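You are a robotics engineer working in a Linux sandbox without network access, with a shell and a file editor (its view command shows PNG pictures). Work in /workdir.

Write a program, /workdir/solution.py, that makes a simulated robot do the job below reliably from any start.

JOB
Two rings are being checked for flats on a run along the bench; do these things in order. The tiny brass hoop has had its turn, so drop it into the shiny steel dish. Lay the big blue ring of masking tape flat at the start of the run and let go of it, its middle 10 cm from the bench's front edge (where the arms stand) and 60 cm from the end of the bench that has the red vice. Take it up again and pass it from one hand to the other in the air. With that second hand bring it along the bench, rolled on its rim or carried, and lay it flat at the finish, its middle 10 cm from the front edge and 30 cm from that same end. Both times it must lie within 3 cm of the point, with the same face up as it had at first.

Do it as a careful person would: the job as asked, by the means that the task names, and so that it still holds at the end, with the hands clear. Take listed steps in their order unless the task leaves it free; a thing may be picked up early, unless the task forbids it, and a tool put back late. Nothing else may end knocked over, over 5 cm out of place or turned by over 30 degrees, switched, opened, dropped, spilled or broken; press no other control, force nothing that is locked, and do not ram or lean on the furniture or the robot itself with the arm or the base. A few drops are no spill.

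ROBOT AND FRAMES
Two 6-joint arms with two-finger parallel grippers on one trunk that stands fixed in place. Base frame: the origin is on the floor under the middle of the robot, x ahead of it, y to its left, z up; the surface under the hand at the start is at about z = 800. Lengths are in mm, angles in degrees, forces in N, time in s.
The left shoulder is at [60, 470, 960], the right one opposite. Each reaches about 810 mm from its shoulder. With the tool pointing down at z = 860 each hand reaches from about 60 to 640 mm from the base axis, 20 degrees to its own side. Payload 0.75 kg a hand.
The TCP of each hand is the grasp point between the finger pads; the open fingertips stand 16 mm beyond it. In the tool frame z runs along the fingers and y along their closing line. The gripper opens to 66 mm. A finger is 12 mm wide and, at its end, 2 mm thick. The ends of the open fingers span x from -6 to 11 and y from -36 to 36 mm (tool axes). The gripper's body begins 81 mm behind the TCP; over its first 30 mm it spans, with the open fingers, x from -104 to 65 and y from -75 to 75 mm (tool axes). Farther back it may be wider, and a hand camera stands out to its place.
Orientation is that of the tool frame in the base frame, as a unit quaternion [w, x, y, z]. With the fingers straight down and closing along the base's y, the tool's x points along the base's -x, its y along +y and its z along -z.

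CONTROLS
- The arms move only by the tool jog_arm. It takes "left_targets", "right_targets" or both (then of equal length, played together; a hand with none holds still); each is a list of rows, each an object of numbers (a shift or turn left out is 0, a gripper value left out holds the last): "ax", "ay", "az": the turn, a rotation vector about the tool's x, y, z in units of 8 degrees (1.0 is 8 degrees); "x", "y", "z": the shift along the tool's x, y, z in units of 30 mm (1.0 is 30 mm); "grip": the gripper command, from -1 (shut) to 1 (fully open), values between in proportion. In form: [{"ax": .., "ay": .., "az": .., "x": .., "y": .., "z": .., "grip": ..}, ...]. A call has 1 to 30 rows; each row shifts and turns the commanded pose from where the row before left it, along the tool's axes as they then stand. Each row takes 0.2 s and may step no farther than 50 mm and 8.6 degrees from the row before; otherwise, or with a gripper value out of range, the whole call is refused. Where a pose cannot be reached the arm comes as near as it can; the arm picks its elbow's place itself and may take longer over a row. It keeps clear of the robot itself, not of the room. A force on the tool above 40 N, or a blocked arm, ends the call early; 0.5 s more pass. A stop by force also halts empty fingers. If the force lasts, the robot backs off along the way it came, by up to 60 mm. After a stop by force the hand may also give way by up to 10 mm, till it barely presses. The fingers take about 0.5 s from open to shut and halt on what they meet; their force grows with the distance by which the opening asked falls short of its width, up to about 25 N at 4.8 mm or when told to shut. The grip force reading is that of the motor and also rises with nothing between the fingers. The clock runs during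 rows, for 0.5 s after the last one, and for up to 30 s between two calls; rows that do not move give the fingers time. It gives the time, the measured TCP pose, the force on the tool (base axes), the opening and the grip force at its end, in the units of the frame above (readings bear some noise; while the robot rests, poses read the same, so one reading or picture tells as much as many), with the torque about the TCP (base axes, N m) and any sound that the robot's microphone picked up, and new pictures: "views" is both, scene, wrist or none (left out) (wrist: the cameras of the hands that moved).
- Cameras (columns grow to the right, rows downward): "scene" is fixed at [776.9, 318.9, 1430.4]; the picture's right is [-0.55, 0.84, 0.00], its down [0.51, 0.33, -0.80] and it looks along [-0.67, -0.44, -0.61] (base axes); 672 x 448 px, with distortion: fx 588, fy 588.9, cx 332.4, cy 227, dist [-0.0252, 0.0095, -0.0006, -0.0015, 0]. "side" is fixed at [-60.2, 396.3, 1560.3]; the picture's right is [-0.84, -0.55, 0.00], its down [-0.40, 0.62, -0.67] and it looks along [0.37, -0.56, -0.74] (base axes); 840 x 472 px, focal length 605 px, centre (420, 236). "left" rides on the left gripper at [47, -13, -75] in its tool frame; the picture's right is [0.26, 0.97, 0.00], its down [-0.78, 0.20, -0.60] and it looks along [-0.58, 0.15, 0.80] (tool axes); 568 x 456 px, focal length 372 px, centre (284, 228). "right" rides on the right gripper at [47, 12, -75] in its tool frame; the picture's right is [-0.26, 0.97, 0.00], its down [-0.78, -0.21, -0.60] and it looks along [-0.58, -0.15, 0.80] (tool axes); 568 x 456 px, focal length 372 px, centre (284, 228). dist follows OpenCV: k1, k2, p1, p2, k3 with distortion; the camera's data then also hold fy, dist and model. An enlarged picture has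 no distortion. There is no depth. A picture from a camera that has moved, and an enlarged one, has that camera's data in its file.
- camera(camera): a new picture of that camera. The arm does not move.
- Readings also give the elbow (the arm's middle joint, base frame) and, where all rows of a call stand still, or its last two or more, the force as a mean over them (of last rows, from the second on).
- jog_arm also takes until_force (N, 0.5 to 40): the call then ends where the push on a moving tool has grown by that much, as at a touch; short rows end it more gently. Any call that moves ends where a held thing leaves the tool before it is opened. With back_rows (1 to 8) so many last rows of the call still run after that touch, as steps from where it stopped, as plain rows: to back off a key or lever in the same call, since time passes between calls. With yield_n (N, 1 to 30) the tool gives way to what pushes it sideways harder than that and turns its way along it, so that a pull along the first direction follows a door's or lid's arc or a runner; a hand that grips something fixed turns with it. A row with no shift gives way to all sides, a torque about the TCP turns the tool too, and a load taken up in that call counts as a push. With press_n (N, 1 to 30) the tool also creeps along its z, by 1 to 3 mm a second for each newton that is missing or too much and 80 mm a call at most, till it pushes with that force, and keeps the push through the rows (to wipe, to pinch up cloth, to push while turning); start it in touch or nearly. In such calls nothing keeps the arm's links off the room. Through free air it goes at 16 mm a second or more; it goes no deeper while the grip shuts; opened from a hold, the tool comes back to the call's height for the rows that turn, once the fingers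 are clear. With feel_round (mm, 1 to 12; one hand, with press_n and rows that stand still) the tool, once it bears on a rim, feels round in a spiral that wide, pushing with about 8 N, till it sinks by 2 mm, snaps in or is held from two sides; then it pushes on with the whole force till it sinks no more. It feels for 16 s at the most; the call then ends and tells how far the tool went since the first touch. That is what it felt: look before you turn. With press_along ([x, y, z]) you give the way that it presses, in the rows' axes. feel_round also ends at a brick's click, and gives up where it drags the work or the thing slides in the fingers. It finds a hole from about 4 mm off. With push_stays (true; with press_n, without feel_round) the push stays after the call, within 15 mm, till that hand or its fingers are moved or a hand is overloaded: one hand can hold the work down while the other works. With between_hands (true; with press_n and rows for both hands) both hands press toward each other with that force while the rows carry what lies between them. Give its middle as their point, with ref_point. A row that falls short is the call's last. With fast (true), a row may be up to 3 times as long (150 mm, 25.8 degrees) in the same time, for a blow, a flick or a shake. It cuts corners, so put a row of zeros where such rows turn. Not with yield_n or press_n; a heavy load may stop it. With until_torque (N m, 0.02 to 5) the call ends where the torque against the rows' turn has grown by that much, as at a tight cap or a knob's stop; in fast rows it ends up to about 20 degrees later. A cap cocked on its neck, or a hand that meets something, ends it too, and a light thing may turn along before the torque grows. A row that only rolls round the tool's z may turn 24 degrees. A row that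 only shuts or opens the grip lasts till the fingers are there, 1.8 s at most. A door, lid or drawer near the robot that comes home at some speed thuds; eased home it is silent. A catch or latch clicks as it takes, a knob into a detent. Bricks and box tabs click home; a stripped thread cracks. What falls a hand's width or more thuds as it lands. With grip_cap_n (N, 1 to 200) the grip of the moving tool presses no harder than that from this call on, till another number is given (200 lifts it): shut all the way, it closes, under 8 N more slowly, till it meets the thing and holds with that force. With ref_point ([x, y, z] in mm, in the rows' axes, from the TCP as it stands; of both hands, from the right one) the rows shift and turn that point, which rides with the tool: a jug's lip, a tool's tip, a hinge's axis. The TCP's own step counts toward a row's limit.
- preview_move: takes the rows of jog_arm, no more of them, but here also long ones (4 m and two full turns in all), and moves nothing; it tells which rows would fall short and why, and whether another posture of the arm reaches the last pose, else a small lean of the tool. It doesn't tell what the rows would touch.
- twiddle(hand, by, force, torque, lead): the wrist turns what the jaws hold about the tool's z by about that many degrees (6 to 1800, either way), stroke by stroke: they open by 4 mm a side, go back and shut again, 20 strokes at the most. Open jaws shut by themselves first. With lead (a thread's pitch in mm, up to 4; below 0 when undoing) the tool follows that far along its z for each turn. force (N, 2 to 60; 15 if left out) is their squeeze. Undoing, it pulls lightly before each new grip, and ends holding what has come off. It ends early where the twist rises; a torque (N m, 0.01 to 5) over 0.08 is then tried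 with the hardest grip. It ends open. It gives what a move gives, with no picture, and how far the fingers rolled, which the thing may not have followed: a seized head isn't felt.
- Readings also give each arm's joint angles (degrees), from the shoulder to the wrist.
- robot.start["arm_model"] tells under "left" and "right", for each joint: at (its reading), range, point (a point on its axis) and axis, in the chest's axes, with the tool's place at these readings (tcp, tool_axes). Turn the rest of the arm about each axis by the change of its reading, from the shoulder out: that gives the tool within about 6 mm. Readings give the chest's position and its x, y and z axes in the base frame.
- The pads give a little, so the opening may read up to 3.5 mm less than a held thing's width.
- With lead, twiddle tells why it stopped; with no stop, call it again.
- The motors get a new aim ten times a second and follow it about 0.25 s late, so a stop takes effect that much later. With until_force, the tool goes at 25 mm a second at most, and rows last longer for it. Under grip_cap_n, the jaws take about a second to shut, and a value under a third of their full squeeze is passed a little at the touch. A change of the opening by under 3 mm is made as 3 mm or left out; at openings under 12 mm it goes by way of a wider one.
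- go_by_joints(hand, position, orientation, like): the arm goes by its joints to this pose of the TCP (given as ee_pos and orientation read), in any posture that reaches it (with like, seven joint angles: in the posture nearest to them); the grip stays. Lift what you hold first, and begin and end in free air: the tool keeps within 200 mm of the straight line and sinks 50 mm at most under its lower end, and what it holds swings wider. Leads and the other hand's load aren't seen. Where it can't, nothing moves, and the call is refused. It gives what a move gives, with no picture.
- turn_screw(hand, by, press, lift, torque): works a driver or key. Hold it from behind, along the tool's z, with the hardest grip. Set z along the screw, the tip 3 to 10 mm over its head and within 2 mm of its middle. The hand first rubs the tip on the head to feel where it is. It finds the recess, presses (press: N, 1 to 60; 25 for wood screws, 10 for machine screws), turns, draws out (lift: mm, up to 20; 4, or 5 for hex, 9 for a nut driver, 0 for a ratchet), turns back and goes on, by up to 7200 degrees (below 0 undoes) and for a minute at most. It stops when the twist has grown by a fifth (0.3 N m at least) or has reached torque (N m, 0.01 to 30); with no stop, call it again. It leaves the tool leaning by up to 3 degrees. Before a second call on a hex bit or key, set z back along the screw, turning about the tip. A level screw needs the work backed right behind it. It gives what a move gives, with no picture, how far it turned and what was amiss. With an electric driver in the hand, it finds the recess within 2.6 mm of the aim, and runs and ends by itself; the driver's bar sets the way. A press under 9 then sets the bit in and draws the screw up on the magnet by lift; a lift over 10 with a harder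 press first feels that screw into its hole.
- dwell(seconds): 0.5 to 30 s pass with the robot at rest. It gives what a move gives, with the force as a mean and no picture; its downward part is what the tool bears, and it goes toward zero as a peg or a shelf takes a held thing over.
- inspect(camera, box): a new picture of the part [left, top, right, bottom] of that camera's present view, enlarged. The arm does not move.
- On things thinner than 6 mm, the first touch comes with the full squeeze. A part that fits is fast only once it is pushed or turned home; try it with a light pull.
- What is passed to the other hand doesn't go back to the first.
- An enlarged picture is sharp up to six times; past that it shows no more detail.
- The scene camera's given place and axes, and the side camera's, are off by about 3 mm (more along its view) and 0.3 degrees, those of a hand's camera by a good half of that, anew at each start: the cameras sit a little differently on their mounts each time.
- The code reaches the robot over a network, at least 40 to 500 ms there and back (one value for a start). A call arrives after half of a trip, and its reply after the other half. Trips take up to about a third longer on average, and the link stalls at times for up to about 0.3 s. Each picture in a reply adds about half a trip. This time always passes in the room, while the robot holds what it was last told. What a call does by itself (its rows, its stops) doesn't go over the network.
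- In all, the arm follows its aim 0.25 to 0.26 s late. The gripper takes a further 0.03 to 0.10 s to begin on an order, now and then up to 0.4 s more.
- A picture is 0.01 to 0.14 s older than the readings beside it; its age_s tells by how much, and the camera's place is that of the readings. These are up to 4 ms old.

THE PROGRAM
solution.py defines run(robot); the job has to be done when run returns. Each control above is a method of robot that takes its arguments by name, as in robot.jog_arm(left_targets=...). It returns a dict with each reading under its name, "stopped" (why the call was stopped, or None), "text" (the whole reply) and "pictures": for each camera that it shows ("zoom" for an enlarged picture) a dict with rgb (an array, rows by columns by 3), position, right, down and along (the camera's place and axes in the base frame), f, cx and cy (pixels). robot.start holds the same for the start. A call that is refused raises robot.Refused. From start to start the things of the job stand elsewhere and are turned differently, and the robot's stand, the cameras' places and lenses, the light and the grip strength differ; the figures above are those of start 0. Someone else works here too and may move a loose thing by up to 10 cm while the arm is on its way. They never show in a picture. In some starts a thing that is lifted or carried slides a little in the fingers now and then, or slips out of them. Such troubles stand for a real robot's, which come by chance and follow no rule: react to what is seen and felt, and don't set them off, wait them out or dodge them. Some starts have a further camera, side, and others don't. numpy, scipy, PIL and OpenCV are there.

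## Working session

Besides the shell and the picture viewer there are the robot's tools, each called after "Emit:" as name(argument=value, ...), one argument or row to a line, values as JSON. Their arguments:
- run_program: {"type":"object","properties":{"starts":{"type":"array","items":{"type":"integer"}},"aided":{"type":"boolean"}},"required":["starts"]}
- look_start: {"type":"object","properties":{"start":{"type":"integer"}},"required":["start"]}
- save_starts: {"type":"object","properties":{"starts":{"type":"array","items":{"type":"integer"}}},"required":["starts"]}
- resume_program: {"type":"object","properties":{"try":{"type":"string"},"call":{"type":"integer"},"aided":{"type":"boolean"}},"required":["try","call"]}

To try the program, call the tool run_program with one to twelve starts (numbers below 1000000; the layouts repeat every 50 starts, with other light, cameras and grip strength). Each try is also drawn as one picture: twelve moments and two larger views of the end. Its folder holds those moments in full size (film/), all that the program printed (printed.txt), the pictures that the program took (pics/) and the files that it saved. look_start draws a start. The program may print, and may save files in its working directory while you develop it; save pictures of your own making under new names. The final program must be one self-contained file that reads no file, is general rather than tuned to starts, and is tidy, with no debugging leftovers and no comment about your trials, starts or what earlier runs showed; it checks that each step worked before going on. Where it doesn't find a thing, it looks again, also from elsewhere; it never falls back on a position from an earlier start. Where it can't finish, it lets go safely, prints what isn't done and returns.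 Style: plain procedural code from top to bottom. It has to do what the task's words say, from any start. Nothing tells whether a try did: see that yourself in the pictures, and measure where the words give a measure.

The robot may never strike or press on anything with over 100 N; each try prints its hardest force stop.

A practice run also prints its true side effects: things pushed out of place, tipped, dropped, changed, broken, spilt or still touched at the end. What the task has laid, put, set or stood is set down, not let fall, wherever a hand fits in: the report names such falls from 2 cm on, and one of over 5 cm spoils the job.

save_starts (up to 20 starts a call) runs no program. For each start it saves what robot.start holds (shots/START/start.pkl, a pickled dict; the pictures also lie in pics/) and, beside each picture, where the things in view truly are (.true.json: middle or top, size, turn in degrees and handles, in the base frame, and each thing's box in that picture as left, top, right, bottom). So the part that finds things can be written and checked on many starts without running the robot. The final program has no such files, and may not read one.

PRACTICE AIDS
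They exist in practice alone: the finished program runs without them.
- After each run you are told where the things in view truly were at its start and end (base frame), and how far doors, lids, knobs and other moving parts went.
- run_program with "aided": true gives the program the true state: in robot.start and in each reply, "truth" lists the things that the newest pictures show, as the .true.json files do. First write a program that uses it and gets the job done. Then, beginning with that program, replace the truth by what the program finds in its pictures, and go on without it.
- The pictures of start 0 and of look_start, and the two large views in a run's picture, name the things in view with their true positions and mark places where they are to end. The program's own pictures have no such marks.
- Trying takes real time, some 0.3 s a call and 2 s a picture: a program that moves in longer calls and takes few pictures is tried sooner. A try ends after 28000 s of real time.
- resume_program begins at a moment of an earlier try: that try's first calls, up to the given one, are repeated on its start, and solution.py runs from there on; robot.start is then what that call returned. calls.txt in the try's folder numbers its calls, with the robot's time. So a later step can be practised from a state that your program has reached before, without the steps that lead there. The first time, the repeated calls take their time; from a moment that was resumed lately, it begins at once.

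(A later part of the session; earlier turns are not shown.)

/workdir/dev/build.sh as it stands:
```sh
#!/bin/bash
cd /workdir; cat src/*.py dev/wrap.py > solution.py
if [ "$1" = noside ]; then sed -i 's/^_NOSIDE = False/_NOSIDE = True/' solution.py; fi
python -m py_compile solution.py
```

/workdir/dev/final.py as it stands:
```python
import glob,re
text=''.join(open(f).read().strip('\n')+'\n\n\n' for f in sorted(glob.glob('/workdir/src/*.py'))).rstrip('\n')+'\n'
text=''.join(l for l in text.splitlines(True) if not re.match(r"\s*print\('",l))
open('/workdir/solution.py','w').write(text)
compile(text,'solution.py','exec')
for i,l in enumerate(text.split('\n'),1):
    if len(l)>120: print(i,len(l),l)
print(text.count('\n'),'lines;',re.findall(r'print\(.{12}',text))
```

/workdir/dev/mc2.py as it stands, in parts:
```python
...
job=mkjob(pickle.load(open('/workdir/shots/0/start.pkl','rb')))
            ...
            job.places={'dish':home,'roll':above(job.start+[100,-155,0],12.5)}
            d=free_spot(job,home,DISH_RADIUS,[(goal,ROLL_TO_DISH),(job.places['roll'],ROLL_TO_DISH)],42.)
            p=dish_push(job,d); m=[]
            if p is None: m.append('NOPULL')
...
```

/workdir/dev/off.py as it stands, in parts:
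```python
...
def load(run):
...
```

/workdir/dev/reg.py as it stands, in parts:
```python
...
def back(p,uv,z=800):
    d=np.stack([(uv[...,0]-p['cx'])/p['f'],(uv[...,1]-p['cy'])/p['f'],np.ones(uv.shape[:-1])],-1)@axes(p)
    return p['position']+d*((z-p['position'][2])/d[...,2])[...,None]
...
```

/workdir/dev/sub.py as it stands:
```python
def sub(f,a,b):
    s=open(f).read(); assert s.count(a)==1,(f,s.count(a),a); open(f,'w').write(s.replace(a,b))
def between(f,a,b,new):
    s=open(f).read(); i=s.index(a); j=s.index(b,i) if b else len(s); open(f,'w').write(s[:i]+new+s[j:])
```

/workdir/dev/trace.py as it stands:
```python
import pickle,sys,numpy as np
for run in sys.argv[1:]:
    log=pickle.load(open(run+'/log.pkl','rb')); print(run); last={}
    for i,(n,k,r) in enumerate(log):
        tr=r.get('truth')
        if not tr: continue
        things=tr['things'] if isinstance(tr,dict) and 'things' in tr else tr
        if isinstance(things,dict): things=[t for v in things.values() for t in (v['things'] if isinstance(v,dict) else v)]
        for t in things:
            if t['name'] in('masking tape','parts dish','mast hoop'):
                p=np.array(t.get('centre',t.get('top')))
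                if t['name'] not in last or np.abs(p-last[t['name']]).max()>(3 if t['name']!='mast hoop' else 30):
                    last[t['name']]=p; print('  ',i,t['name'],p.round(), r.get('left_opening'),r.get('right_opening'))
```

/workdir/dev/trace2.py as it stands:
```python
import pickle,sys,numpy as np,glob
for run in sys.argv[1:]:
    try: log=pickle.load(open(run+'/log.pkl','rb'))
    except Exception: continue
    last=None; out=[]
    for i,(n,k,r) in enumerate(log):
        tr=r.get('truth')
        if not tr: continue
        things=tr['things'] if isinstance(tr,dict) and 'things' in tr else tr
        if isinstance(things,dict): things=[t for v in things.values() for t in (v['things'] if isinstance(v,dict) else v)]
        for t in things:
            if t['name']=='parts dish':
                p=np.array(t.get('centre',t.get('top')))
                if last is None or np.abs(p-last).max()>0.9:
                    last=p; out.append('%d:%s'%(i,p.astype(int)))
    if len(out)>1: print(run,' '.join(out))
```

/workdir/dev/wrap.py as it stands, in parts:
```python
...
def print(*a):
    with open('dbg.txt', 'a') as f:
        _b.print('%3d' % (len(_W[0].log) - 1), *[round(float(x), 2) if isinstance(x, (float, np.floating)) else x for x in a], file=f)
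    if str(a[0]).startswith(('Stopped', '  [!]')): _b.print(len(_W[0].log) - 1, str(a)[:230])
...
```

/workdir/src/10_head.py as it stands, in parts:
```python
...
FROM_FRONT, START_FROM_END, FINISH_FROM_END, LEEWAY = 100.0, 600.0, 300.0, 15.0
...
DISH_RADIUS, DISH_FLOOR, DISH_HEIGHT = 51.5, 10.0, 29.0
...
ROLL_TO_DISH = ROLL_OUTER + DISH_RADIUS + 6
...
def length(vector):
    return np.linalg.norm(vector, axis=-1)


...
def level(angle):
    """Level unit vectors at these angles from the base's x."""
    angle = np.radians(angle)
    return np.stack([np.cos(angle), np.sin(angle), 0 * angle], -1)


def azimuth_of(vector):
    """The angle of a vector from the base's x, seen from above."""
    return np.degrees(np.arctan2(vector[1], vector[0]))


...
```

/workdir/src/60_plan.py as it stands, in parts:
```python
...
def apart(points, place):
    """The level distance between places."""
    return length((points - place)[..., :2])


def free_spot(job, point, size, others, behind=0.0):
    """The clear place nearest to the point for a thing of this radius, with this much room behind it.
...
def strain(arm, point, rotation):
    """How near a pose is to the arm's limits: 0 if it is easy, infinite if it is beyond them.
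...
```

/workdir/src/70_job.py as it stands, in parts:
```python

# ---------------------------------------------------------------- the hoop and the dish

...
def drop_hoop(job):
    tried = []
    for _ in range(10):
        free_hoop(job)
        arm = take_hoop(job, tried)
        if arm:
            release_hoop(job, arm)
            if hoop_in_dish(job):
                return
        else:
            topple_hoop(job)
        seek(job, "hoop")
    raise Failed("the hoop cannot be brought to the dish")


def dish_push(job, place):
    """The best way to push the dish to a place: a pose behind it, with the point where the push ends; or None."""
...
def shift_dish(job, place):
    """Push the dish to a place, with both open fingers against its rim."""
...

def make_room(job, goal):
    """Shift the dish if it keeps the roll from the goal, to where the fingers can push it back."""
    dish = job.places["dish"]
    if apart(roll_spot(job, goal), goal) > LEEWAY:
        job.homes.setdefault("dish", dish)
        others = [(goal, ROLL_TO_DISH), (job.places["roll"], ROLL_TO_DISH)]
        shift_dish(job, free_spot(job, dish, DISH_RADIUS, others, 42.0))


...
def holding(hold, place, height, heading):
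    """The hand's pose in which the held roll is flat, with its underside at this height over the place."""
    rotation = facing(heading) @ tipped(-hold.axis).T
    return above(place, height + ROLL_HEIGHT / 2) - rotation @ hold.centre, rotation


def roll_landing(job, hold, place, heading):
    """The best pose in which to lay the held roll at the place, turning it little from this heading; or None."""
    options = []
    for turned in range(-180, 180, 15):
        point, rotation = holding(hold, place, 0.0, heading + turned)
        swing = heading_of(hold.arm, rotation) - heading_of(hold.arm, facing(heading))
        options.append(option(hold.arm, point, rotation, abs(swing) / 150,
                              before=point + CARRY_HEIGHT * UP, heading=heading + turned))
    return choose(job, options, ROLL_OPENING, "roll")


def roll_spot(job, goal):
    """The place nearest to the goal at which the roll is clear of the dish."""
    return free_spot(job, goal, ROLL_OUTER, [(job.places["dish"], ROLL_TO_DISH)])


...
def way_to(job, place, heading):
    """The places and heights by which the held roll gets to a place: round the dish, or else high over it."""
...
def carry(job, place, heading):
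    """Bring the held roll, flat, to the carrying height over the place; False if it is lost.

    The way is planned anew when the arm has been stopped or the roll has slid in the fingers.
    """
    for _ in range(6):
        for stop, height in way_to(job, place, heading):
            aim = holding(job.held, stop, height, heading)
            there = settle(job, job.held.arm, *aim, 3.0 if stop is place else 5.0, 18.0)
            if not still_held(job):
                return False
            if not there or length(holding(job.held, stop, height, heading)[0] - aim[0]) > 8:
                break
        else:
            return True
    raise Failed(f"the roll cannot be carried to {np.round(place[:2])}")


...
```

```bash
cd /workdir && cat > /tmp/e.py <<'EOF'
exec(open('/workdir/dev/sub.py').read())
f='/workdir/src/70_job.py'
between(f,'def make_room','# ------','''def dish_spot(job, goal):
    """The nearest place clear of the goal to which the dish can be pushed, with room to push it back."""
    dish, others = job.places["dish"], [(goal, ROLL_TO_DISH), (job.places["roll"], ROLL_TO_DISH)]
    spots = [free_spot(job, dish + aside, DISH_RADIUS, others, 42.0)
             for aside in (0, *(60 * level(np.arange(0, 360, 30))))]
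    return min(spots, key=lambda spot: apart(spot, dish) if dish_push(job, spot) else np.inf)


def make_room(job, goal):
    """Shift the dish if it keeps the roll from the goal."""
    if apart(roll_spot(job, goal), goal) > LEEWAY:
        job.homes.setdefault("dish", job.places["dish"])
        shift_dish(job, dish_spot(job, goal))


''')
sub('/workdir/dev/mc2.py',"d=free_spot(job,home,DISH_RADIUS,[(goal,ROLL_TO_DISH),(job.places['roll'],ROLL_TO_DISH)],42.)\n            p=dish_push(job,d); m=[]",
 "d=dish_spot(job,goal)\n            p=dish_push(job,d); m=[]\n            if apart(d,home)>113.3-r+25: m.append('long%d'%apart(d,home))")
EOF
python /tmp/e.py; for f in 190 240 290; do timeout 560 python dev/mc2.py $f > /tmp/mc2_$f.txt 2>&1 & done; wait; cat /tmp/mc2_*.txt | sed "s/'meetdish[0-9]*'//g; s/'back l35 e[45][0-9]'//g; s/([0-9]*, \[\]),\? \?//g" | grep -v '\[\]$'
```

```text
190 400 start 50 [(170, ['long100']), (185, ['long103']), (200, ['long91']), (320, ['long92']), (335, ['long95'])]
190 400 start 90 [(5, ['long53']), (305, ['long69']), (320, ['long93']), (335, ['long115']), (350, ['long76'])]
190 400 finish 50 [(170, ['long100']), (185, ['long103']), (200, ['long91'])]
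190 400 finish 90 [(5, ['long54'])]
190 450 start 50 [(170, ['long100']), (185, ['long103']), (200, ['long91']), (320, ['long92']), (335, ['long95'])]
190 450 start 90 [(5, ['long53']), (305, ['long69']), (320, ['long93']), (335, ['long115']), (350, ['long76'])]
190 450 finish 50 [(170, ['long100']), (185, ['long103']), (200, ['long91'])]
190 450 finish 90 [(5, ['long54'])]
190 500 start 50 [(170, ['long100']), (185, ['long103']), (200, ['long91']), (320, ['long92']), (335, ['long95'])]
190 500 start 90 [(5, ['long53']), (305, ['long69']), (320, ['long93']), (335, ['long115']), (350, ['long76'])]
190 500 finish 50 [(170, ['long100']), (185, ['long103']), (200, ['long91'])]
190 500 finish 90 [(5, ['long54'])]
240 400 start 50 [(170, ['long100', ]), (185, ['long103']), (200, ['long91']), (320, ['long92']), (335, ['long95'])]
240 400 start 90 [(5, ['long53']), (305, ['long69']), (320, ['long93']), (335, ['long115']), (350, ['long76'])]
240 400 finish 15 [(320, ['back l0 e42'])]
240 400 finish 50 [(170, ['long100']), (185, ['long103']), (200, ['long91']), (320, ['back l0 e45'])]
240 400 finish 90 [(5, ['long54']), ]
240 450 start 50 [(170, ['long100']), (185, ['long103']), (200, ['long91']), (320, ['long92']), (335, ['long95'])]
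240 450 start 90 [(5, ['long53']), (305, ['long69']), (320, ['long93']), (335, ['long115']), (350, ['long76'])]
240 450 finish 50 [(170, ['long100']), (185, ['long103']), (200, ['long91'])]
240 450 finish 90 [(5, ['long54'])]
240 500 start 50 [(170, ['long100']), (185, ['long103']), (200, ['long91']), (320, ['long92']), (335, ['long95'])]
240 500 start 90 [(5, ['long53']), (305, ['long69']), (320, ['long93']), (335, ['long115']), (350, ['long76'])]
240 500 finish 50 [(170, ['long100']), (185, ['long103']), (200, ['long91'])]
240 500 finish 90 [(5, ['long54'])]
290 400 start 50 [(170, ['long100', ]), (185, ['long103']), (200, ['long91']), (320, ['long92']), (335, ['long95'])]
290 400 start 90 [(5, ['long53']), (305, ['long69']), (320, ['long93']), (335, ['long115']), (350, ['long76'])]
290 400 finish 15 [(320, ['NOBACK']), (335, ['NOBACK']), ]
290 400 finish 50 [(170, ['long100']), (185, ['long103']), (200, ['long91']), (320, ['NOBACK']), ]
290 400 finish 90 [(5, ['long54']), ]
290 450 start 15 [(155, ['back l0 e45'])]
290 450 start 50 [(170, ['long100']), (185, ['long103']), (200, ['long91']), (320, ['long92']), (335, ['long95'])]
290 450 start 90 [(5, ['long53']), (305, ['long69']), (320, ['long93']), (335, ['long115']), (350, ['long76'])]
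290 450 finish 15 [(320, ['back l12 e41']), (335, ['back l0 e44'])]
290 450 finish 50 [(170, ['long100']), (185, ['long103']), (200, ['long91']), (320, ['back l0 e41'])]
290 450 finish 90 [(5, ['long54'])]
290 500 start 50 [(170, ['long100']), (185, ['long103']), (200, ['long91']), (320, ['long92']), (335, ['long95', ]), ]
290 500 start 90 [(5, ['long53', ]), (305, ['long69']), (320, ['long93']), (335, ['long115']), (350, ['long76', ])]
290 500 finish 50 [(170, ['long100']), (185, ['long103']), (200, ['long91'])]
```

```bash
cd /workdir && bash dev/build.sh; df -h /workdir | tail -1
```

```text
/dev/vda        252G  3.9G   78G   5% /
```

Emit:
run_program(
  starts=[199,91,169,86,137,89,97],
  aided=true,
)

```text
start 199: the program ran to its end; ended at 559 s after 244 calls; force stops 0; side effects: none; picture: runs/036_start199/film.png
truly, at the start (base frame, mm): mast hoop middle [315.0, -42.0, 801.0], turned 88.0 degrees; parts dish top [429.0, -119.0, 810.0], turned -147.0 degrees; masking tape middle [490.0, -305.0, 812.0], turned 179.0 degrees; bench front strip top [420.0, -500.0, 800.0], turned -90.0 degrees; steel parts dish middle [429.0, -119.0, 815.0], turned -147.0 degrees
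truly, at the end (base frame, mm): mast hoop middle [427.0, -121.0, 811.0], turned 129.0 degrees; parts dish top [430.0, -118.0, 810.0], turned -150.0 degrees; masking tape middle [391.0, 148.0, 812.0], turned -170.0 degrees; bench front strip top [420.0, -500.0, 800.0], turned -90.0 degrees
truly, parts that move: vice knob turns from 0 (shut) to 2160 (open) degrees: 0 at the start, 0 to 0 on the way, 0 at the end; vice jaw slides from 0 (shut) to 18 (open) mm: 0 at the start, 0 to 0 on the way, 0 at the end; sanding disc turns from 0 (shut) to 360 (open) degrees: 0 at the start, 0 to 0 on the way, 0 at the end; sander switch turns from -12 (shut) to 12 (open) degrees: -12 at the start, -12 to -12 on the way, -12 at the end
cpu 78 s

start 91: the program ran to its end; ended at 442 s after 233 calls; force stops 0; side effects: none; picture: runs/036_start91/film.png
truly, at the start (base frame, mm): mast hoop middle [391.0, -26.0, 801.0], turned 110.0 degrees; parts dish top [338.0, -127.0, 810.0], turned -25.0 degrees; masking tape middle [436.0, -288.0, 812.0], turned -171.0 degrees; bench front strip top [370.0, -550.0, 800.0], turned -90.0 degrees; steel parts dish middle [338.0, -127.0, 815.0], turned -25.0 degrees; pin vice middle [571.0, -409.0, 810.0], turned -22.0 degrees; marker cap middle [605.0, -324.0, 807.0], turned 156.0 degrees; glue tube cap middle [586.0, -379.0, 810.0], turned -141.0 degrees; steel rule middle [611.0, -330.0, 803.0], turned 151.0 degrees; glue tube middle [598.0, -394.0, 807.0], turned -141.0 degrees; flat marker middle [657.0, -347.0, 807.0], turned 156.0 degrees; lime strip middle [656.0, -368.0, 804.0], turned 151.0 degrees; paper scrap middle [645.0, -402.0, 804.0], its own corners [[620.0, -390.0, 803.0], [624.0, -437.0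, 803.0], [684.0, -412.0, 804.0], [664.0, -381.0, 806.0]], 100% lying open; vice knob middle [546.0, 240.0, 830.0], turned to 0.0 degrees (shut 0.0, open 2160.0); black bottle cap middle [639.0, -425.0, 807.0], turned -90.0 degrees; nail file middle [632.0, -451.0, 805.0], turned -12.0 degrees
truly, at the end (base frame, mm): mast hoop middle [337.0, -95.0, 811.0], turned 133.0 degrees; parts dish top [338.0, -92.0, 810.0], turned -23.0 degrees; masking tape middle [342.0, 97.0, 812.0], turned -180.0 degrees; bench front strip top [370.0, -550.0, 800.0], turned -90.0 degrees
truly, parts that move: vice knob turns from 0 (shut) to 2160 (open) degrees: 0 at the start, 0 to 0 on the way, 0 at the end; vice jaw slides from 0 (shut) to 18 (open) mm: 0 at the start, 0 to 0 on the way, 0 at the end; sanding disc turns from 0 (shut) to 360 (open) degrees: 0 at the start, 0 to 0 on the way, 0 at the end; sander switch turns from -12 (shut) to 12 (open) degrees: -12 at the start, -12 to -12 on the way, -12 at the end
cpu 78 s

start 169: the program ran to its end; ended at 405 s after 205 calls; force stops 0; side effects: none; picture: runs/036_start169/film.png
truly, at the start (base frame, mm): mast hoop middle [319.0, -166.0, 801.0], turned 73.0 degrees; parts dish top [333.0, -61.0, 810.0], turned 4.0 degrees; masking tape middle [450.0, -190.0, 812.0], turned -90.0 degrees; bench front strip top [370.0, -500.0, 800.0], turned -90.0 degrees; steel parts dish middle [333.0, -61.0, 815.0], turned 4.0 degrees; pin vice middle [571.0, -359.0, 810.0], turned -22.0 degrees; glue tube cap middle [586.0, -329.0, 810.0], turned -141.0 degrees; marker cap middle [605.0, -274.0, 807.0], turned 156.0 degrees; steel rule middle [611.0, -280.0, 803.0], turned 151.0 degrees; vice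 knob middle [546.0, 290.0, 830.0], turned to 0.0 degrees (shut 0.0, open 2160.0); glue tube middle [598.0, -344.0, 807.0], turned -141.0 degrees; flat marker middle [657.0, -297.0, 807.0], turned 156.0 degrees; lime strip middle [656.0, -318.0, 804.0], turned 151.0 degrees; vice jaw middle [613.0, 290.0, 844.0], slid to 0.0 (shut 0.0, open 18.0); paper scrap middle [645.0, -352.0, 804.0], its own corners [[620.0, -340.0, 803.0], [624.0, -387.0, 803.0], [684.0, -362.0, 804.0], [664.0, -331.0, 806.0]], 100% lying open; black bottle cap middle [639.0, -375.0, 807.0], turned -90.0 degrees
truly, at the end (base frame, mm): mast hoop middle [338.0, -38.0, 811.0], turned 127.0 degrees; parts dish top [337.0, -39.0, 810.0], turned 1.0 degrees; masking tape middle [342.0, 147.0, 812.0], turned -101.0 degrees; bench front strip top [370.0, -500.0, 800.0], turned -90.0 degrees
truly, parts that move: vice knob turns from 0 (shut) to 2160 (open) degrees: 0 at the start, 0 to 0 on the way, 0 at the end; vice jaw slides from 0 (shut) to 18 (open) mm: 0 at the start, 0 to 0 on the way, 0 at the end
cpu 76 s

start 86: the program ran to its end; ended at 494 s after 290 calls; force stops 3, the hardest at 40 N; side effects: none; picture: runs/036_start86/film.png
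truly, at the start (base frame, mm): mast hoop middle [476.0, 10.0, 801.0], turned 10.0 degrees; parts dish top [415.0, -108.0, 810.0], turned -165.0 degrees; masking tape middle [500.0, -270.0, 812.0], turned 90.0 degrees; bench front strip top [420.0, -550.0, 800.0], turned -90.0 degrees; steel parts dish middle [415.0, -108.0, 815.0], turned -165.0 degrees; vice knob middle [596.0, 240.0, 830.0], turned to 0.0 degrees (shut 0.0, open 2160.0)
truly, at the end (base frame, mm): mast hoop middle [423.0, -92.0, 811.0], turned 166.0 degrees; parts dish top [421.0, -91.0, 810.0], turned -167.0 degrees; masking tape middle [391.0, 96.0, 812.0], turned 81.0 degrees; bench front strip top [420.0, -550.0, 800.0], turned -90.0 degrees
truly, parts that move: vice knob turns from 0 (shut) to 2160 (open) degrees: 0 at the start, 0 to 0 on the way, 0 at the end; vice jaw slides from 0 (shut) to 18 (open) mm: 0 at the start, 0 to 0 on the way, 0 at the end; sanding disc turns from 0 (shut) to 360 (open) degrees: 0 at the start, 0 to 0 on the way, 0 at the end; sander switch turns from -12 (shut) to 12 (open) degrees: -12 at the start, -12 to -12 on the way, -12 at the end
56 ('  [!]', 'stopped in row 7 (right hand): the held thing left the tool; the commanded pose is now the measured one', ['stopped in row 7 (right hand): the held thing left the tool; the commanded pose is now the measured one'])
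238 ('  [!]', 'stopped in row 5 (left hand): the force on the tool passed its limit at 40 N (the readings are from after the stop); the commanded pose is now the measured one', ['stopped in row 5 (left hand): the force on the tool pas
242 ('  [!]', 'stopped in row 4 (left hand): the force on the tool passed its limit at 40 N (the readings are from after the stop); the commanded pose is now the measured one', ['stopped in row 4 (left hand): the force on the tool pas
246 ('  [!]', 'stopped in row 4 (left hand): the force on the tool passed its limit at 40 N (the readings are from after the stop); the commanded pose is now the measured one', ['stopped in row 4 (left hand): the force on the tool pas
cpu 77 s

start 137: the program ran to its end; ended at 505 s after 241 calls; force stops 0; side effects: none; picture: runs/036_start137/film.png
truly, at the start (base frame, mm): mast hoop middle [223.0, 24.0, 801.0], turned -165.0 degrees; parts dish top [317.0, -70.0, 810.0], turned -66.0 degrees; masking tape middle [395.0, -232.0, 812.0], turned 95.0 degrees; bench front strip top [320.0, -500.0, 800.0], turned -90.0 degrees; steel parts dish middle [317.0, -70.0, 815.0], turned -66.0 degrees; vice knob middle [496.0, 290.0, 830.0], turned to 0.0 degrees (shut 0.0, open 2160.0); vice jaw middle [563.0, 290.0, 844.0], slid to 0.0 (shut 0.0, open 18.0); pencil middle [625.0, -50.0, 804.0], turned -86.0 degrees; marker cap middle [555.0, -273.0, 807.0], turned 156.0 degrees; glue tube cap middle [536.0, -329.0, 810.0], turned -141.0 degrees; pin vice middle [521.0, -359.0, 810.0], turned -22.0 degrees; steel rule middle [561.0, -280.0, 803.0], turned 151.0 degrees; glue tube middle [548.0, -344.0, 807.0], turned -141.0 degrees; sanding block middle [720.0, 180.0, 815.0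], turned -10.0 degrees; sanding disc middle [750.0, -20.0, 885.0], turned to 0.0 degrees (shut 0.0, open 360.0); flat marker middle [607.0, -297.0, 807.0], turned 156.0 degrees
truly, at the end (base frame, mm): mast hoop middle [334.0, -45.0, 811.0], turned 38.0 degrees; parts dish top [334.0, -44.0, 810.0], turned -64.0 degrees; masking tape middle [293.0, 147.0, 812.0], turned 56.0 degrees; bench front strip top [320.0, -500.0, 800.0], turned -90.0 degrees
truly, parts that move: vice knob turns from 0 (shut) to 2160 (open) degrees: 0 at the start, 0 to 0 on the way, 0 at the end; vice jaw slides from 0 (shut) to 18 (open) mm: 0 at the start, 0 to 0 on the way, 0 at the end; sanding disc turns from 0 (shut) to 360 (open) degrees: 0 at the start, 0 to 0 on the way, 0 at the end
59 ('  [!]', 'stopped in row 9 (right hand): the held thing left the tool; the commanded pose is now the measured one', ['stopped in row 9 (right hand): the held thing left the tool; the commanded pose is now the measured one'])
cpu 76 s

start 89: the program ran to its end; ended at 482 s after 223 calls; force stops 0; side effects: none; picture: runs/036_start89/film.png
truly, at the start (base frame, mm): mast hoop middle [266.0, 38.0, 801.0], turned -120.0 degrees; parts dish top [277.0, -59.0, 810.0], turned -166.0 degrees; masking tape middle [383.0, -216.0, 812.0], turned -110.0 degrees; bench front strip top [320.0, -500.0, 800.0], turned -90.0 degrees; steel parts dish middle [277.0, -59.0, 815.0], turned -166.0 degrees; vice knob middle [496.0, 290.0, 830.0], turned to 0.0 degrees (shut 0.0, open 2160.0); vice jaw middle [563.0, 290.0, 844.0], slid to 0.0 (shut 0.0, open 18.0); pencil middle [625.0, -50.0, 804.0], turned -86.0 degrees; marker cap middle [555.0, -273.0, 807.0], turned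 156.0 degrees; glue tube cap middle [536.0, -329.0, 810.0], turned -141.0 degrees; pin vice middle [521.0, -359.0, 810.0], turned -22.0 degrees; steel rule middle [561.0, -280.0, 803.0], turned 151.0 degrees; glue tube middle [548.0, -344.0, 807.0], turned -141.0 degrees; flat marker middle [607.0, -297.0, 807.0], turned 156.0 degrees; sanding block middle [720.0, 180.0, 815.0], turned -10.0 degrees; lime strip middle [606.0, -318.0, 804.0], turned 151.0 degrees
truly, at the end (base frame, mm): mast hoop middle [278.0, -40.0, 811.0], turned 7.0 degrees; parts dish top [277.0, -38.0, 810.0], turned -163.0 degrees; masking tape middle [294.0, 148.0, 812.0], turned -157.0 degrees; bench front strip top [320.0, -500.0, 800.0], turned -90.0 degrees
truly, parts that move: vice knob turns from 0 (shut) to 2160 (open) degrees: 0 at the start, 0 to 0 on the way, 0 at the end; vice jaw slides from 0 (shut) to 18 (open) mm: 0 at the start, 0 to 0 on the way, 0 at the end
93 ('  [!]', 'stopped in row 7 (right hand): the held thing left the tool; the commanded pose is now the measured one', ['stopped in row 7 (right hand): the held thing left the tool; the commanded pose is now the measured one'])
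cpu 71 s

start 97: the program ran to its end; ended at 446 s after 236 calls; force stops 0; side effects: none; picture: runs/036_start97/film.png
truly, at the start (base frame, mm): mast hoop middle [336.0, 9.0, 801.0], turned -171.0 degrees; parts dish top [415.0, -91.0, 810.0], turned -94.0 degrees; masking tape middle [431.0, -238.0, 812.0], turned -173.0 degrees; bench front strip top [370.0, -500.0, 800.0], turned -90.0 degrees; steel parts dish middle [415.0, -91.0, 815.0], turned -94.0 degrees; vice knob middle [546.0, 290.0, 830.0], turned to 0.0 degrees (shut 0.0, open 2160.0); pin vice middle [571.0, -359.0, 810.0], turned -22.0 degrees; glue tube cap middle [586.0, -329.0, 810.0], turned -141.0 degrees; marker cap middle [605.0, -273.0, 807.0], turned 156.0 degrees
truly, at the end (base frame, mm): mast hoop middle [427.0, -78.0, 811.0], turned -86.0 degrees; parts dish top [428.0, -79.0, 810.0], turned -89.0 degrees; masking tape middle [341.0, 146.0, 812.0], turned 171.0 degrees; bench front strip top [370.0, -500.0, 800.0], turned -90.0 degrees
truly, parts that move: vice knob turns from 0 (shut) to 2160 (open) degrees: 0 at the start, 0 to 0 on the way, 0 at the end; vice jaw slides from 0 (shut) to 18 (open) mm: 0 at the start, 0 to 0 on the way, 0 at the end
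52 ('  [!]', 'stopped in row 6 (right hand): the held thing left the tool; the commanded pose is now the measured one', ['stopped in row 6 (right hand): the held thing left the tool; the commanded pose is now the measured one'])
cpu 77 s
```

```bash
cd /workdir; python dev/trace2.py runs/036*; python dev/trace.py runs/036_start86 | tail -22; python - <<'EOF'
import pickle
log=pickle.load(open('/workdir/runs/036_start86/log.pkl','rb'))
for i in range(222,262):
    n,k,r=log[i]
    if n=='jog_arm': print(i,[ (h[0],len(k[h])) for h in k if h.endswith('targets')],r['left_ee_pos'],r['left_wrist_force'],r['left_joint angles'],r['left_opening'],bool(r['stopped']))
EOF
```

```text
runs/036_start137 0:[317 -70 810] 110:[333 -44 810] 111:[334 -44 810]
runs/036_start169 0:[333 -61 810] 71:[337 -39 810]
runs/036_start199 0:[ 429 -119  810] 76:[479 -81 810] 210:[ 435 -113  810] 227:[ 430 -118  810]
runs/036_start86 0:[ 415 -108  810] 88:[ 406 -125  810] 133:[421 -92 810] 134:[421 -91 810]
runs/036_start89 0:[277 -59 810] 75:[277 -38 810]
runs/036_start91 0:[ 338 -127  810] 96:[338 -93 810] 97:[338 -92 810]
runs/036_start97 0:[415 -91 810] 99:[428 -79 810]
   116 mast hoop [ 409. -124.  821.] 66.1 12.2
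   133 mast hoop [423. -92. 811.] 66.1 44.1
   133 parts dish [421. -92. 810.] 66.1 44.1
   152 masking tape [ 498. -273.  846.] 66.1 15.2
   153 masking tape [ 499. -270.  855.] 66.1 15.2
   160 masking tape [ 390. -201.  856.] 66.1 15.2
   167 masking tape [ 390. -200.  818.] 66.1 15.2
   171 masking tape [ 390. -199.  813.] 66.1 15.2
   189 masking tape [ 390. -201.  851.] 66.1 18.6
   193 masking tape [ 389. -201.  872.] 66.1 18.6
   197 masking tape [ 361. -161.  873.] 66.1 18.6
   201 masking tape [ 360. -163.  853.] 66.1 18.6
   223 masking tape [ 355. -160.  851.] 23.2 18.6
   234 masking tape [ 356. -162.  867.] 19.8 43.7
   238 masking tape [ 357. -152.  854.] 19.8 43.7
   246 masking tape [ 355. -150.  858.] 19.8 43.7
   250 masking tape [ 352. -151.  863.] 19.8 43.7
   251 masking tape [ 355. -151.  873.] 19.8 43.7
   255 masking tape [389.  99. 874.] 19.8 43.7
   259 masking tape [390.  98. 855.] 19.8 43.7
   266 masking tape [390.  97. 820.] 19.8 43.7
   272 masking tape [392.  96. 813.] 19.8 43.7
222 [('l', 4)] [310.7, -158.1, 853.8] [3.8, -11.1, -3.7] [64.6, 54.7, 0.0, 47.9, 17.5, 46.8, 144.2] 44.1 False
223 [('l', 4)] [308.6, -158.4, 853.6] [11.2, -21.8, -0.3] [64.7, 54.7, 0.0, 47.9, 17.4, 47.0, 142.1] 23.2 False
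224 [('r', 4)] [309.2, -158.2, 853.4] [9.5, -20.4, -0.3] [64.7, 54.7, 0.0, 47.9, 17.4, 47.0, 144.3] 19.8 False
225 [('r', 9)] [309.2, -158.2, 853.4] [10.1, -21.5, 0.0] [64.7, 54.7, 0.0, 47.9, 17.4, 47.0, 144.3] 19.8 False
226 [('r', 30)] [309.2, -158.1, 853.4] [9.1, -20.7, 0.0] [64.7, 54.7, 0.0, 47.9, 17.4, 47.0, 144.3] 19.8 False
227 [('r', 4)] [309.2, -158.1, 853.4] [9.1, -20.0, -0.5] [64.7, 54.7, 0.0, 47.9, 17.4, 47.0, 144.3] 19.8 False
234 [('l', 10)] [311.3, -151.8, 870.5] [-15.7, 29.5, -1.7] [62.4, 62.3, 0.0, 28.2, 20.7, 67.6, 132.4] 19.8 False
238 [('l', 27)] [312.7, -141.7, 857.4] [-15.3, 29.5, -1.9] [61.9, 60.0, 0.0, 34.8, 21.2, 64.9, 130.7] 19.8 True
242 [('l', 5)] [310.4, -141.6, 860.0] [-6.8, 11.9, -0.1] [62.1, 59.3, 0.0, 35.8, 21.0, 64.5, 130.2] 19.8 True
246 [('l', 5)] [309.9, -139.7, 861.4] [-13.8, 24.7, -2.4] [62.2, 58.1, 0.0, 37.9, 20.8, 63.4, 129.6] 19.8 True
250 [('l', 5)] [307.4, -139.8, 865.9] [2.4, -7.2, -8.2] [62.2, 57.0, 0.0, 39.4, 21.8, 62.6, 129.2] 19.8 False
251 [('l', 4)] [310.1, -140.3, 875.7] [14.4, -26.2, -5.0] [62.2, 56.1, 0.0, 39.4, 20.9, 62.6, 129.8] 19.8 False
255 [('l', 26)] [343.2, 112.4, 875.0] [12.0, -11.7, -7.2] [40.3, 20.4, 0.0, 104.6, 37.0, 48.1, 89.6] 19.8 False
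259 [('l', 5)] [343.6, 111.2, 856.8] [-2.2, 2.6, 3.7] [40.4, 22.4, 0.0, 105.6, 39.0, 45.4, 86.7] 19.8 False
```

```bash
cd /workdir && cat > /tmp/e.py <<'EOF'
exec(open('/workdir/dev/sub.py').read())
f='/workdir/src/70_job.py'
sub(f,'''def roll_landing(job, hold, place, heading):''','''def holding_with_ease(hold, place, height, heading):
    """The same pose, drawn toward the shoulder if the arm would be nearly straight in it."""
    point, rotation = holding(hold, place, height, heading)
    nearer = point - np.outer(np.arange(0, 80, 4), level(azimuth_of(point - hold.arm.points[1])))
    return next((each for each in nearer if strain(hold.arm, each, rotation) < 1.5), point), rotation


def roll_landing(job, hold, place, heading):''')
sub(f,'''    for _ in range(6):
        for stop, height in way_to(job, place, heading):
            aim = holding(job.held, stop, height, heading)''','''    for _ in range(10):
        for stop, height in way_to(job, place, heading):
            aim = holding_with_ease(job.held, stop, height, heading)''')
sub(f,'length(holding(job.held, stop, height, heading)[0] - aim[0]) > 8','length(holding_with_ease(job.held, stop, height, heading)[0] - aim[0]) > 8')
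sub(f,'"""The same pose, drawn toward the shoulder if the arm would be nearly straight in it."""','"""The pose that holds the roll flat over the place, drawn toward the shoulder if the arm is stretched in it."""')
EOF
python /tmp/e.py && bash dev/build.sh
```

```text
(no output)
```

Emit:
run_program(
  starts=[86,93,94,16],
  aided=true,
)

```text
start 86: the program ran to its end; ended at 375 s after 216 calls; force stops 0; side effects: none; picture: runs/037_start86/film.png
truly, at the start (base frame, mm): mast hoop middle [476.0, 10.0, 801.0], turned 10.0 degrees; parts dish top [415.0, -108.0, 810.0], turned -165.0 degrees; masking tape middle [500.0, -270.0, 812.0], turned 90.0 degrees; bench front strip top [420.0, -550.0, 800.0], turned -90.0 degrees; steel parts dish middle [415.0, -108.0, 815.0], turned -165.0 degrees; vice knob middle [596.0, 240.0, 830.0], turned to 0.0 degrees (shut 0.0, open 2160.0)
truly, at the end (base frame, mm): mast hoop middle [423.0, -97.0, 811.0], turned 10.0 degrees; parts dish top [426.0, -94.0, 810.0], turned -165.0 degrees; masking tape middle [391.0, 96.0, 812.0], turned 75.0 degrees; bench front strip top [420.0, -550.0, 800.0], turned -90.0 degrees
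truly, parts that move: vice knob turns from 0 (shut) to 2160 (open) degrees: 0 at the start, 0 to 0 on the way, 0 at the end; vice jaw slides from 0 (shut) to 18 (open) mm: 0 at the start, 0 to 0 on the way, 0 at the end; sanding disc turns from 0 (shut) to 360 (open) degrees: 0 at the start, 0 to 0 on the way, 0 at the end; sander switch turns from -12 (shut) to 12 (open) degrees: -12 at the start, -12 to -12 on the way, -12 at the end
cpu 69 s

start 93: the program ran to its end; ended at 381 s after 177 calls; force stops 0; side effects: none; picture: runs/037_start93/film.png
truly, at the start (base frame, mm): mast hoop middle [371.0, -83.0, 801.0], turned -20.0 degrees; parts dish top [537.0, 27.0, 810.0], turned -50.0 degrees; masking tape middle [531.0, -126.0, 812.0], turned 86.0 degrees; bench front strip top [420.0, -500.0, 800.0], turned -90.0 degrees; steel parts dish middle [537.0, 27.0, 815.0], turned -50.0 degrees; vice knob middle [596.0, 290.0, 830.0], turned to 0.0 degrees (shut 0.0, open 2160.0); vice jaw middle [663.0, 290.0, 844.0], slid to 0.0 (shut 0.0, open 18.0); marker cap middle [655.0, -273.0, 807.0], turned 156.0 degrees; pin vice middle [621.0, -359.0, 810.0], turned -22.0 degrees; glue tube cap middle [636.0, -329.0, 810.0], turned -141.0 degrees; steel rule middle [661.0, -280.0, 803.0], turned 151.0 degrees; glue tube middle [648.0, -344.0, 807.0], turned -141.0 degrees
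truly, at the end (base frame, mm): mast hoop middle [535.0, 27.0, 811.0], turned 26.0 degrees; parts dish top [537.0, 27.0, 810.0], turned -50.0 degrees; masking tape middle [390.0, 148.0, 812.0], turned 72.0 degrees; bench front strip top [420.0, -500.0, 800.0], turned -90.0 degrees
truly, parts that move: vice knob turns from 0 (shut) to 2160 (open) degrees: 0 at the start, 0 to 0 on the way, 0 at the end; vice jaw slides from 0 (shut) to 18 (open) mm: 0 at the start, 0 to 0 on the way, 0 at the end; sanding disc turns from 0 (shut) to 360 (open) degrees: 0 at the start, 0 to 0 on the way, 0 at the end; sander switch turns from -12 (shut) to 12 (open) degrees: -12 at the start, -12 to -12 on the way, -12 at the end
cpu 67 s

start 94: the program ran to its end; ended at 368 s after 183 calls; force stops 0; side effects: none; picture: runs/037_start94/film.png
truly, at the start (base frame, mm): mast hoop middle [376.0, -7.0, 801.0], turned -114.0 degrees; parts dish top [543.0, 110.0, 810.0], turned 73.0 degrees; masking tape middle [529.0, -38.0, 812.0], turned -14.0 degrees; bench front strip top [420.0, -450.0, 800.0], turned -90.0 degrees; steel parts dish middle [543.0, 110.0, 815.0], turned 73.0 degrees; vice knob middle [596.0, 340.0, 830.0], turned to 0.0 degrees (shut 0.0, open 2160.0)
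truly, at the end (base frame, mm): mast hoop middle [526.0, 111.0, 811.0], turned 31.0 degrees; parts dish top [543.0, 110.0, 810.0], turned 73.0 degrees; masking tape middle [391.0, 198.0, 812.0], turned -6.0 degrees; bench front strip top [420.0, -450.0, 800.0], turned -90.0 degrees
truly, parts that move: vice knob turns from 0 (shut) to 2160 (open) degrees: 0 at the start, 0 to 0 on the way, 0 at the end; vice jaw slides from 0 (shut) to 18 (open) mm: 0 at the start, 0 to 0 on the way, 0 at the end; sanding disc turns from 0 (shut) to 360 (open) degrees: 0 at the start, 0 to 0 on the way, 0 at the end; sander switch turns from -12 (shut) to 12 (open) degrees: -12 at the start, -12 to -12 on the way, -12 at the end
55 ('  [!]', 'stopped in row 3 (left hand): the held thing left the tool; the commanded pose is now the measured one', ['stopped in row 3 (left hand): the held thing left the tool; the commanded pose is now the measured one'])
cpu 67 s

start 16: the program ran to its end; ended at 454 s after 265 calls; force stops 0; side effects: none; picture: runs/037_start16/film.png
truly, at the start (base frame, mm): mast hoop middle [358.0, -140.0, 801.0], turned 48.0 degrees; parts dish top [413.0, 73.0, 810.0], turned -99.0 degrees; masking tape middle [500.0, -140.0, 812.0], turned -90.0 degrees; bench front strip top [420.0, -450.0, 800.0], turned -90.0 degrees; steel parts dish middle [413.0, 73.0, 815.0], turned -99.0 degrees; vice knob middle [596.0, 340.0, 830.0], turned to 0.0 degrees (shut 0.0, open 2160.0); pin vice middle [621.0, -309.0, 810.0], turned -22.0 degrees; marker cap middle [655.0, -223.0, 807.0], turned 156.0 degrees; glue tube cap middle [636.0, -279.0, 810.0], turned -141.0 degrees; steel rule middle [661.0, -230.0, 803.0], turned 151.0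 degrees; glue tube middle [648.0, -294.0, 807.0], turned -141.0 degrees; vice jaw middle [663.0, 340.0, 844.0], slid to 0.0 (shut 0.0, open 18.0)
truly, at the end (base frame, mm): mast hoop middle [411.0, 67.0, 811.0], turned 139.0 degrees; parts dish top [413.0, 73.0, 810.0], turned -99.0 degrees; masking tape middle [392.0, 199.0, 812.0], turned -96.0 degrees; bench front strip top [420.0, -450.0, 800.0], turned -90.0 degrees
truly, parts that move: vice knob turns from 0 (shut) to 2160 (open) degrees: 0 at the start, 0 to 0 on the way, 0 at the end; vice jaw slides from 0 (shut) to 18 (open) mm: 0 at the start, 0 to 0 on the way, 0 at the end; sanding disc turns from 0 (shut) to 360 (open) degrees: 0 at the start, 0 to 0 on the way, 0 at the end; sander switch turns from -12 (shut) to 12 (open) degrees: -12 at the start, -12 to -12 on the way, -12 at the end
114 ('  [!]', 'stopped in row 9 (right hand): the held thing left the tool; the commanded pose is now the measured one', ['stopped in row 9 (right hand): the held thing left the tool; the commanded pose is now the measured one'])
129 ('  [!]', 'stopped in row 7 (right hand): the held thing left the tool; the commanded pose is now the measured one', ['stopped in row 7 (right hand): the held thing left the tool; the commanded pose is now the measured one'])
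179 ('  [!]', 'stopped in row 7 (right hand): the held thing left the tool; the commanded pose is now the measured one', ['stopped in row 7 (right hand): the held thing left the tool; the commanded pose is now the measured one'])
cpu 72 s
```

```bash
cd /workdir && python dev/final.py && cp solution.py dev/final_v4.py && (python -m pyflakes solution.py 2>&1 | head); grep -n -i "truth\|open(\|pickle\|trial\|debug" solution.py; diff dev/final_v3.py solution.py | grep '^>' | head -90; ls runs | sed 's/.*start//' | sort -n | uniq | tr '\n' ' '
```

```text
1519 lines; ['print(f"Done: {to_', 'print(f"Stopped be']
python3.13: No module named pyflakes
> # In the tool's frame: the middle of the fingertips, and the points that are set on the roll's wall and the dish's rim.
> TIP, PINCH, PUSHING = np.array([2.5, 0.0, 16.7]), np.array([2.5, 0.0, 6.0]), np.array([2.5, 0.0, 1.0])
> def free_spot(job, point, size, others, behind=0.0):
>     """The clear place nearest to the point for a thing of this radius, with this much room behind it.
> 
>     The others are pairs of a place and the distance to keep from it.
>     """
>     free = (depth > size + 10) & (depth < CLEAR_DEPTH + 20 - size - behind)
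> def dish_push(job, place):
>     """The best way to push the dish to a place: a pose behind it, with the point where the push ends; or None."""
>     dish = job.places["dish"]
>     way = unit(place - dish)
>     options = []
>     for arm, turned, lean in product(job.arms.values(), (0, 180), (0, -12, -24, -35)):
>         rotation = facing(azimuth_of(way) + turned, lean)
>         touch = above(dish - (DISH_RADIUS + 3) * way, DISH_HEIGHT) - rotation @ PUSHING
>         options.append(option(arm, touch - 14 * way, rotation, abs(lean) / 40, end=touch + place - dish))
>     return choose(job, options, ROLL_OPENING, sequel=lambda push: strain(push.arm, push.end, push.rotation))
> 
> 
>     """Push the dish to a place, with both open fingers against its rim."""
>         if apart(job.places["dish"], place) < 5:
>         push = dish_push(job, place)
>         if push is None:
>             raise Failed(f"the dish cannot be pushed to {np.round(place[:2])}")
>         arm = push.arm
>         if come_to(job, push, "dish"):
>             set_opening(job, arm, ROLL_OPENING)
>             if close_in(job, arm, push.point, push.rotation):
>                 move(job, arm, push.end, push.rotation, 6.0, free=False)
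>                 move(job, arm, push.end - 12 * unit(push.end - push.point), push.rotation, 12.0, free=False)
> def dish_spot(job, goal):
>     """The nearest place clear of the goal to which the dish can be pushed, with room to push it back."""
>     dish, others = job.places["dish"], [(goal, ROLL_TO_DISH), (job.places["roll"], ROLL_TO_DISH)]
>     spots = [free_spot(job, dish + aside, DISH_RADIUS, others, 42.0)
>              for aside in (0, *(60 * level(np.arange(0, 360, 30))))]
>     return min(spots, key=lambda spot: apart(spot, dish) if dish_push(job, spot) else np.inf)
> 
> 
>     """Shift the dish if it keeps the roll from the goal."""
>         job.homes.setdefault("dish", job.places["dish"])
>         shift_dish(job, dish_spot(job, goal))
> def holding_with_ease(hold, place, height, heading):
>     """The pose that holds the roll flat over the place, drawn toward the shoulder if the arm is stretched in it."""
>     point, rotation = holding(hold, place, height, heading)
>     nearer = point - np.outer(np.arange(0, 80, 4), level(azimuth_of(point - hold.arm.points[1])))
>     return next((each for each in nearer if strain(hold.arm, each, rotation) < 1.5), point), rotation
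> 
> 
>     for _ in range(10):
>             aim = holding_with_ease(job.held, stop, height, heading)
>             if not there or length(holding_with_ease(job.held, stop, height, heading)[0] - aim[0]) > 8:
0 1 2 3 4 5 6 7 8 9 10 11 12 13 14 15 16 17 18 19 20 21 22 23 24 25 26 27 28 29 30 31 32 33 34 35 36 37 38 39 40 41 42 43 44 45 46 47 48 49 50 51 52 54 56 57 58 59 61 63 64 66 67 69 72 77 81 84 86 87 89 91 93 94 97 99 101 104 108 110 112 116 119 122 127 128 133 136 137 139 149 169 199 
```

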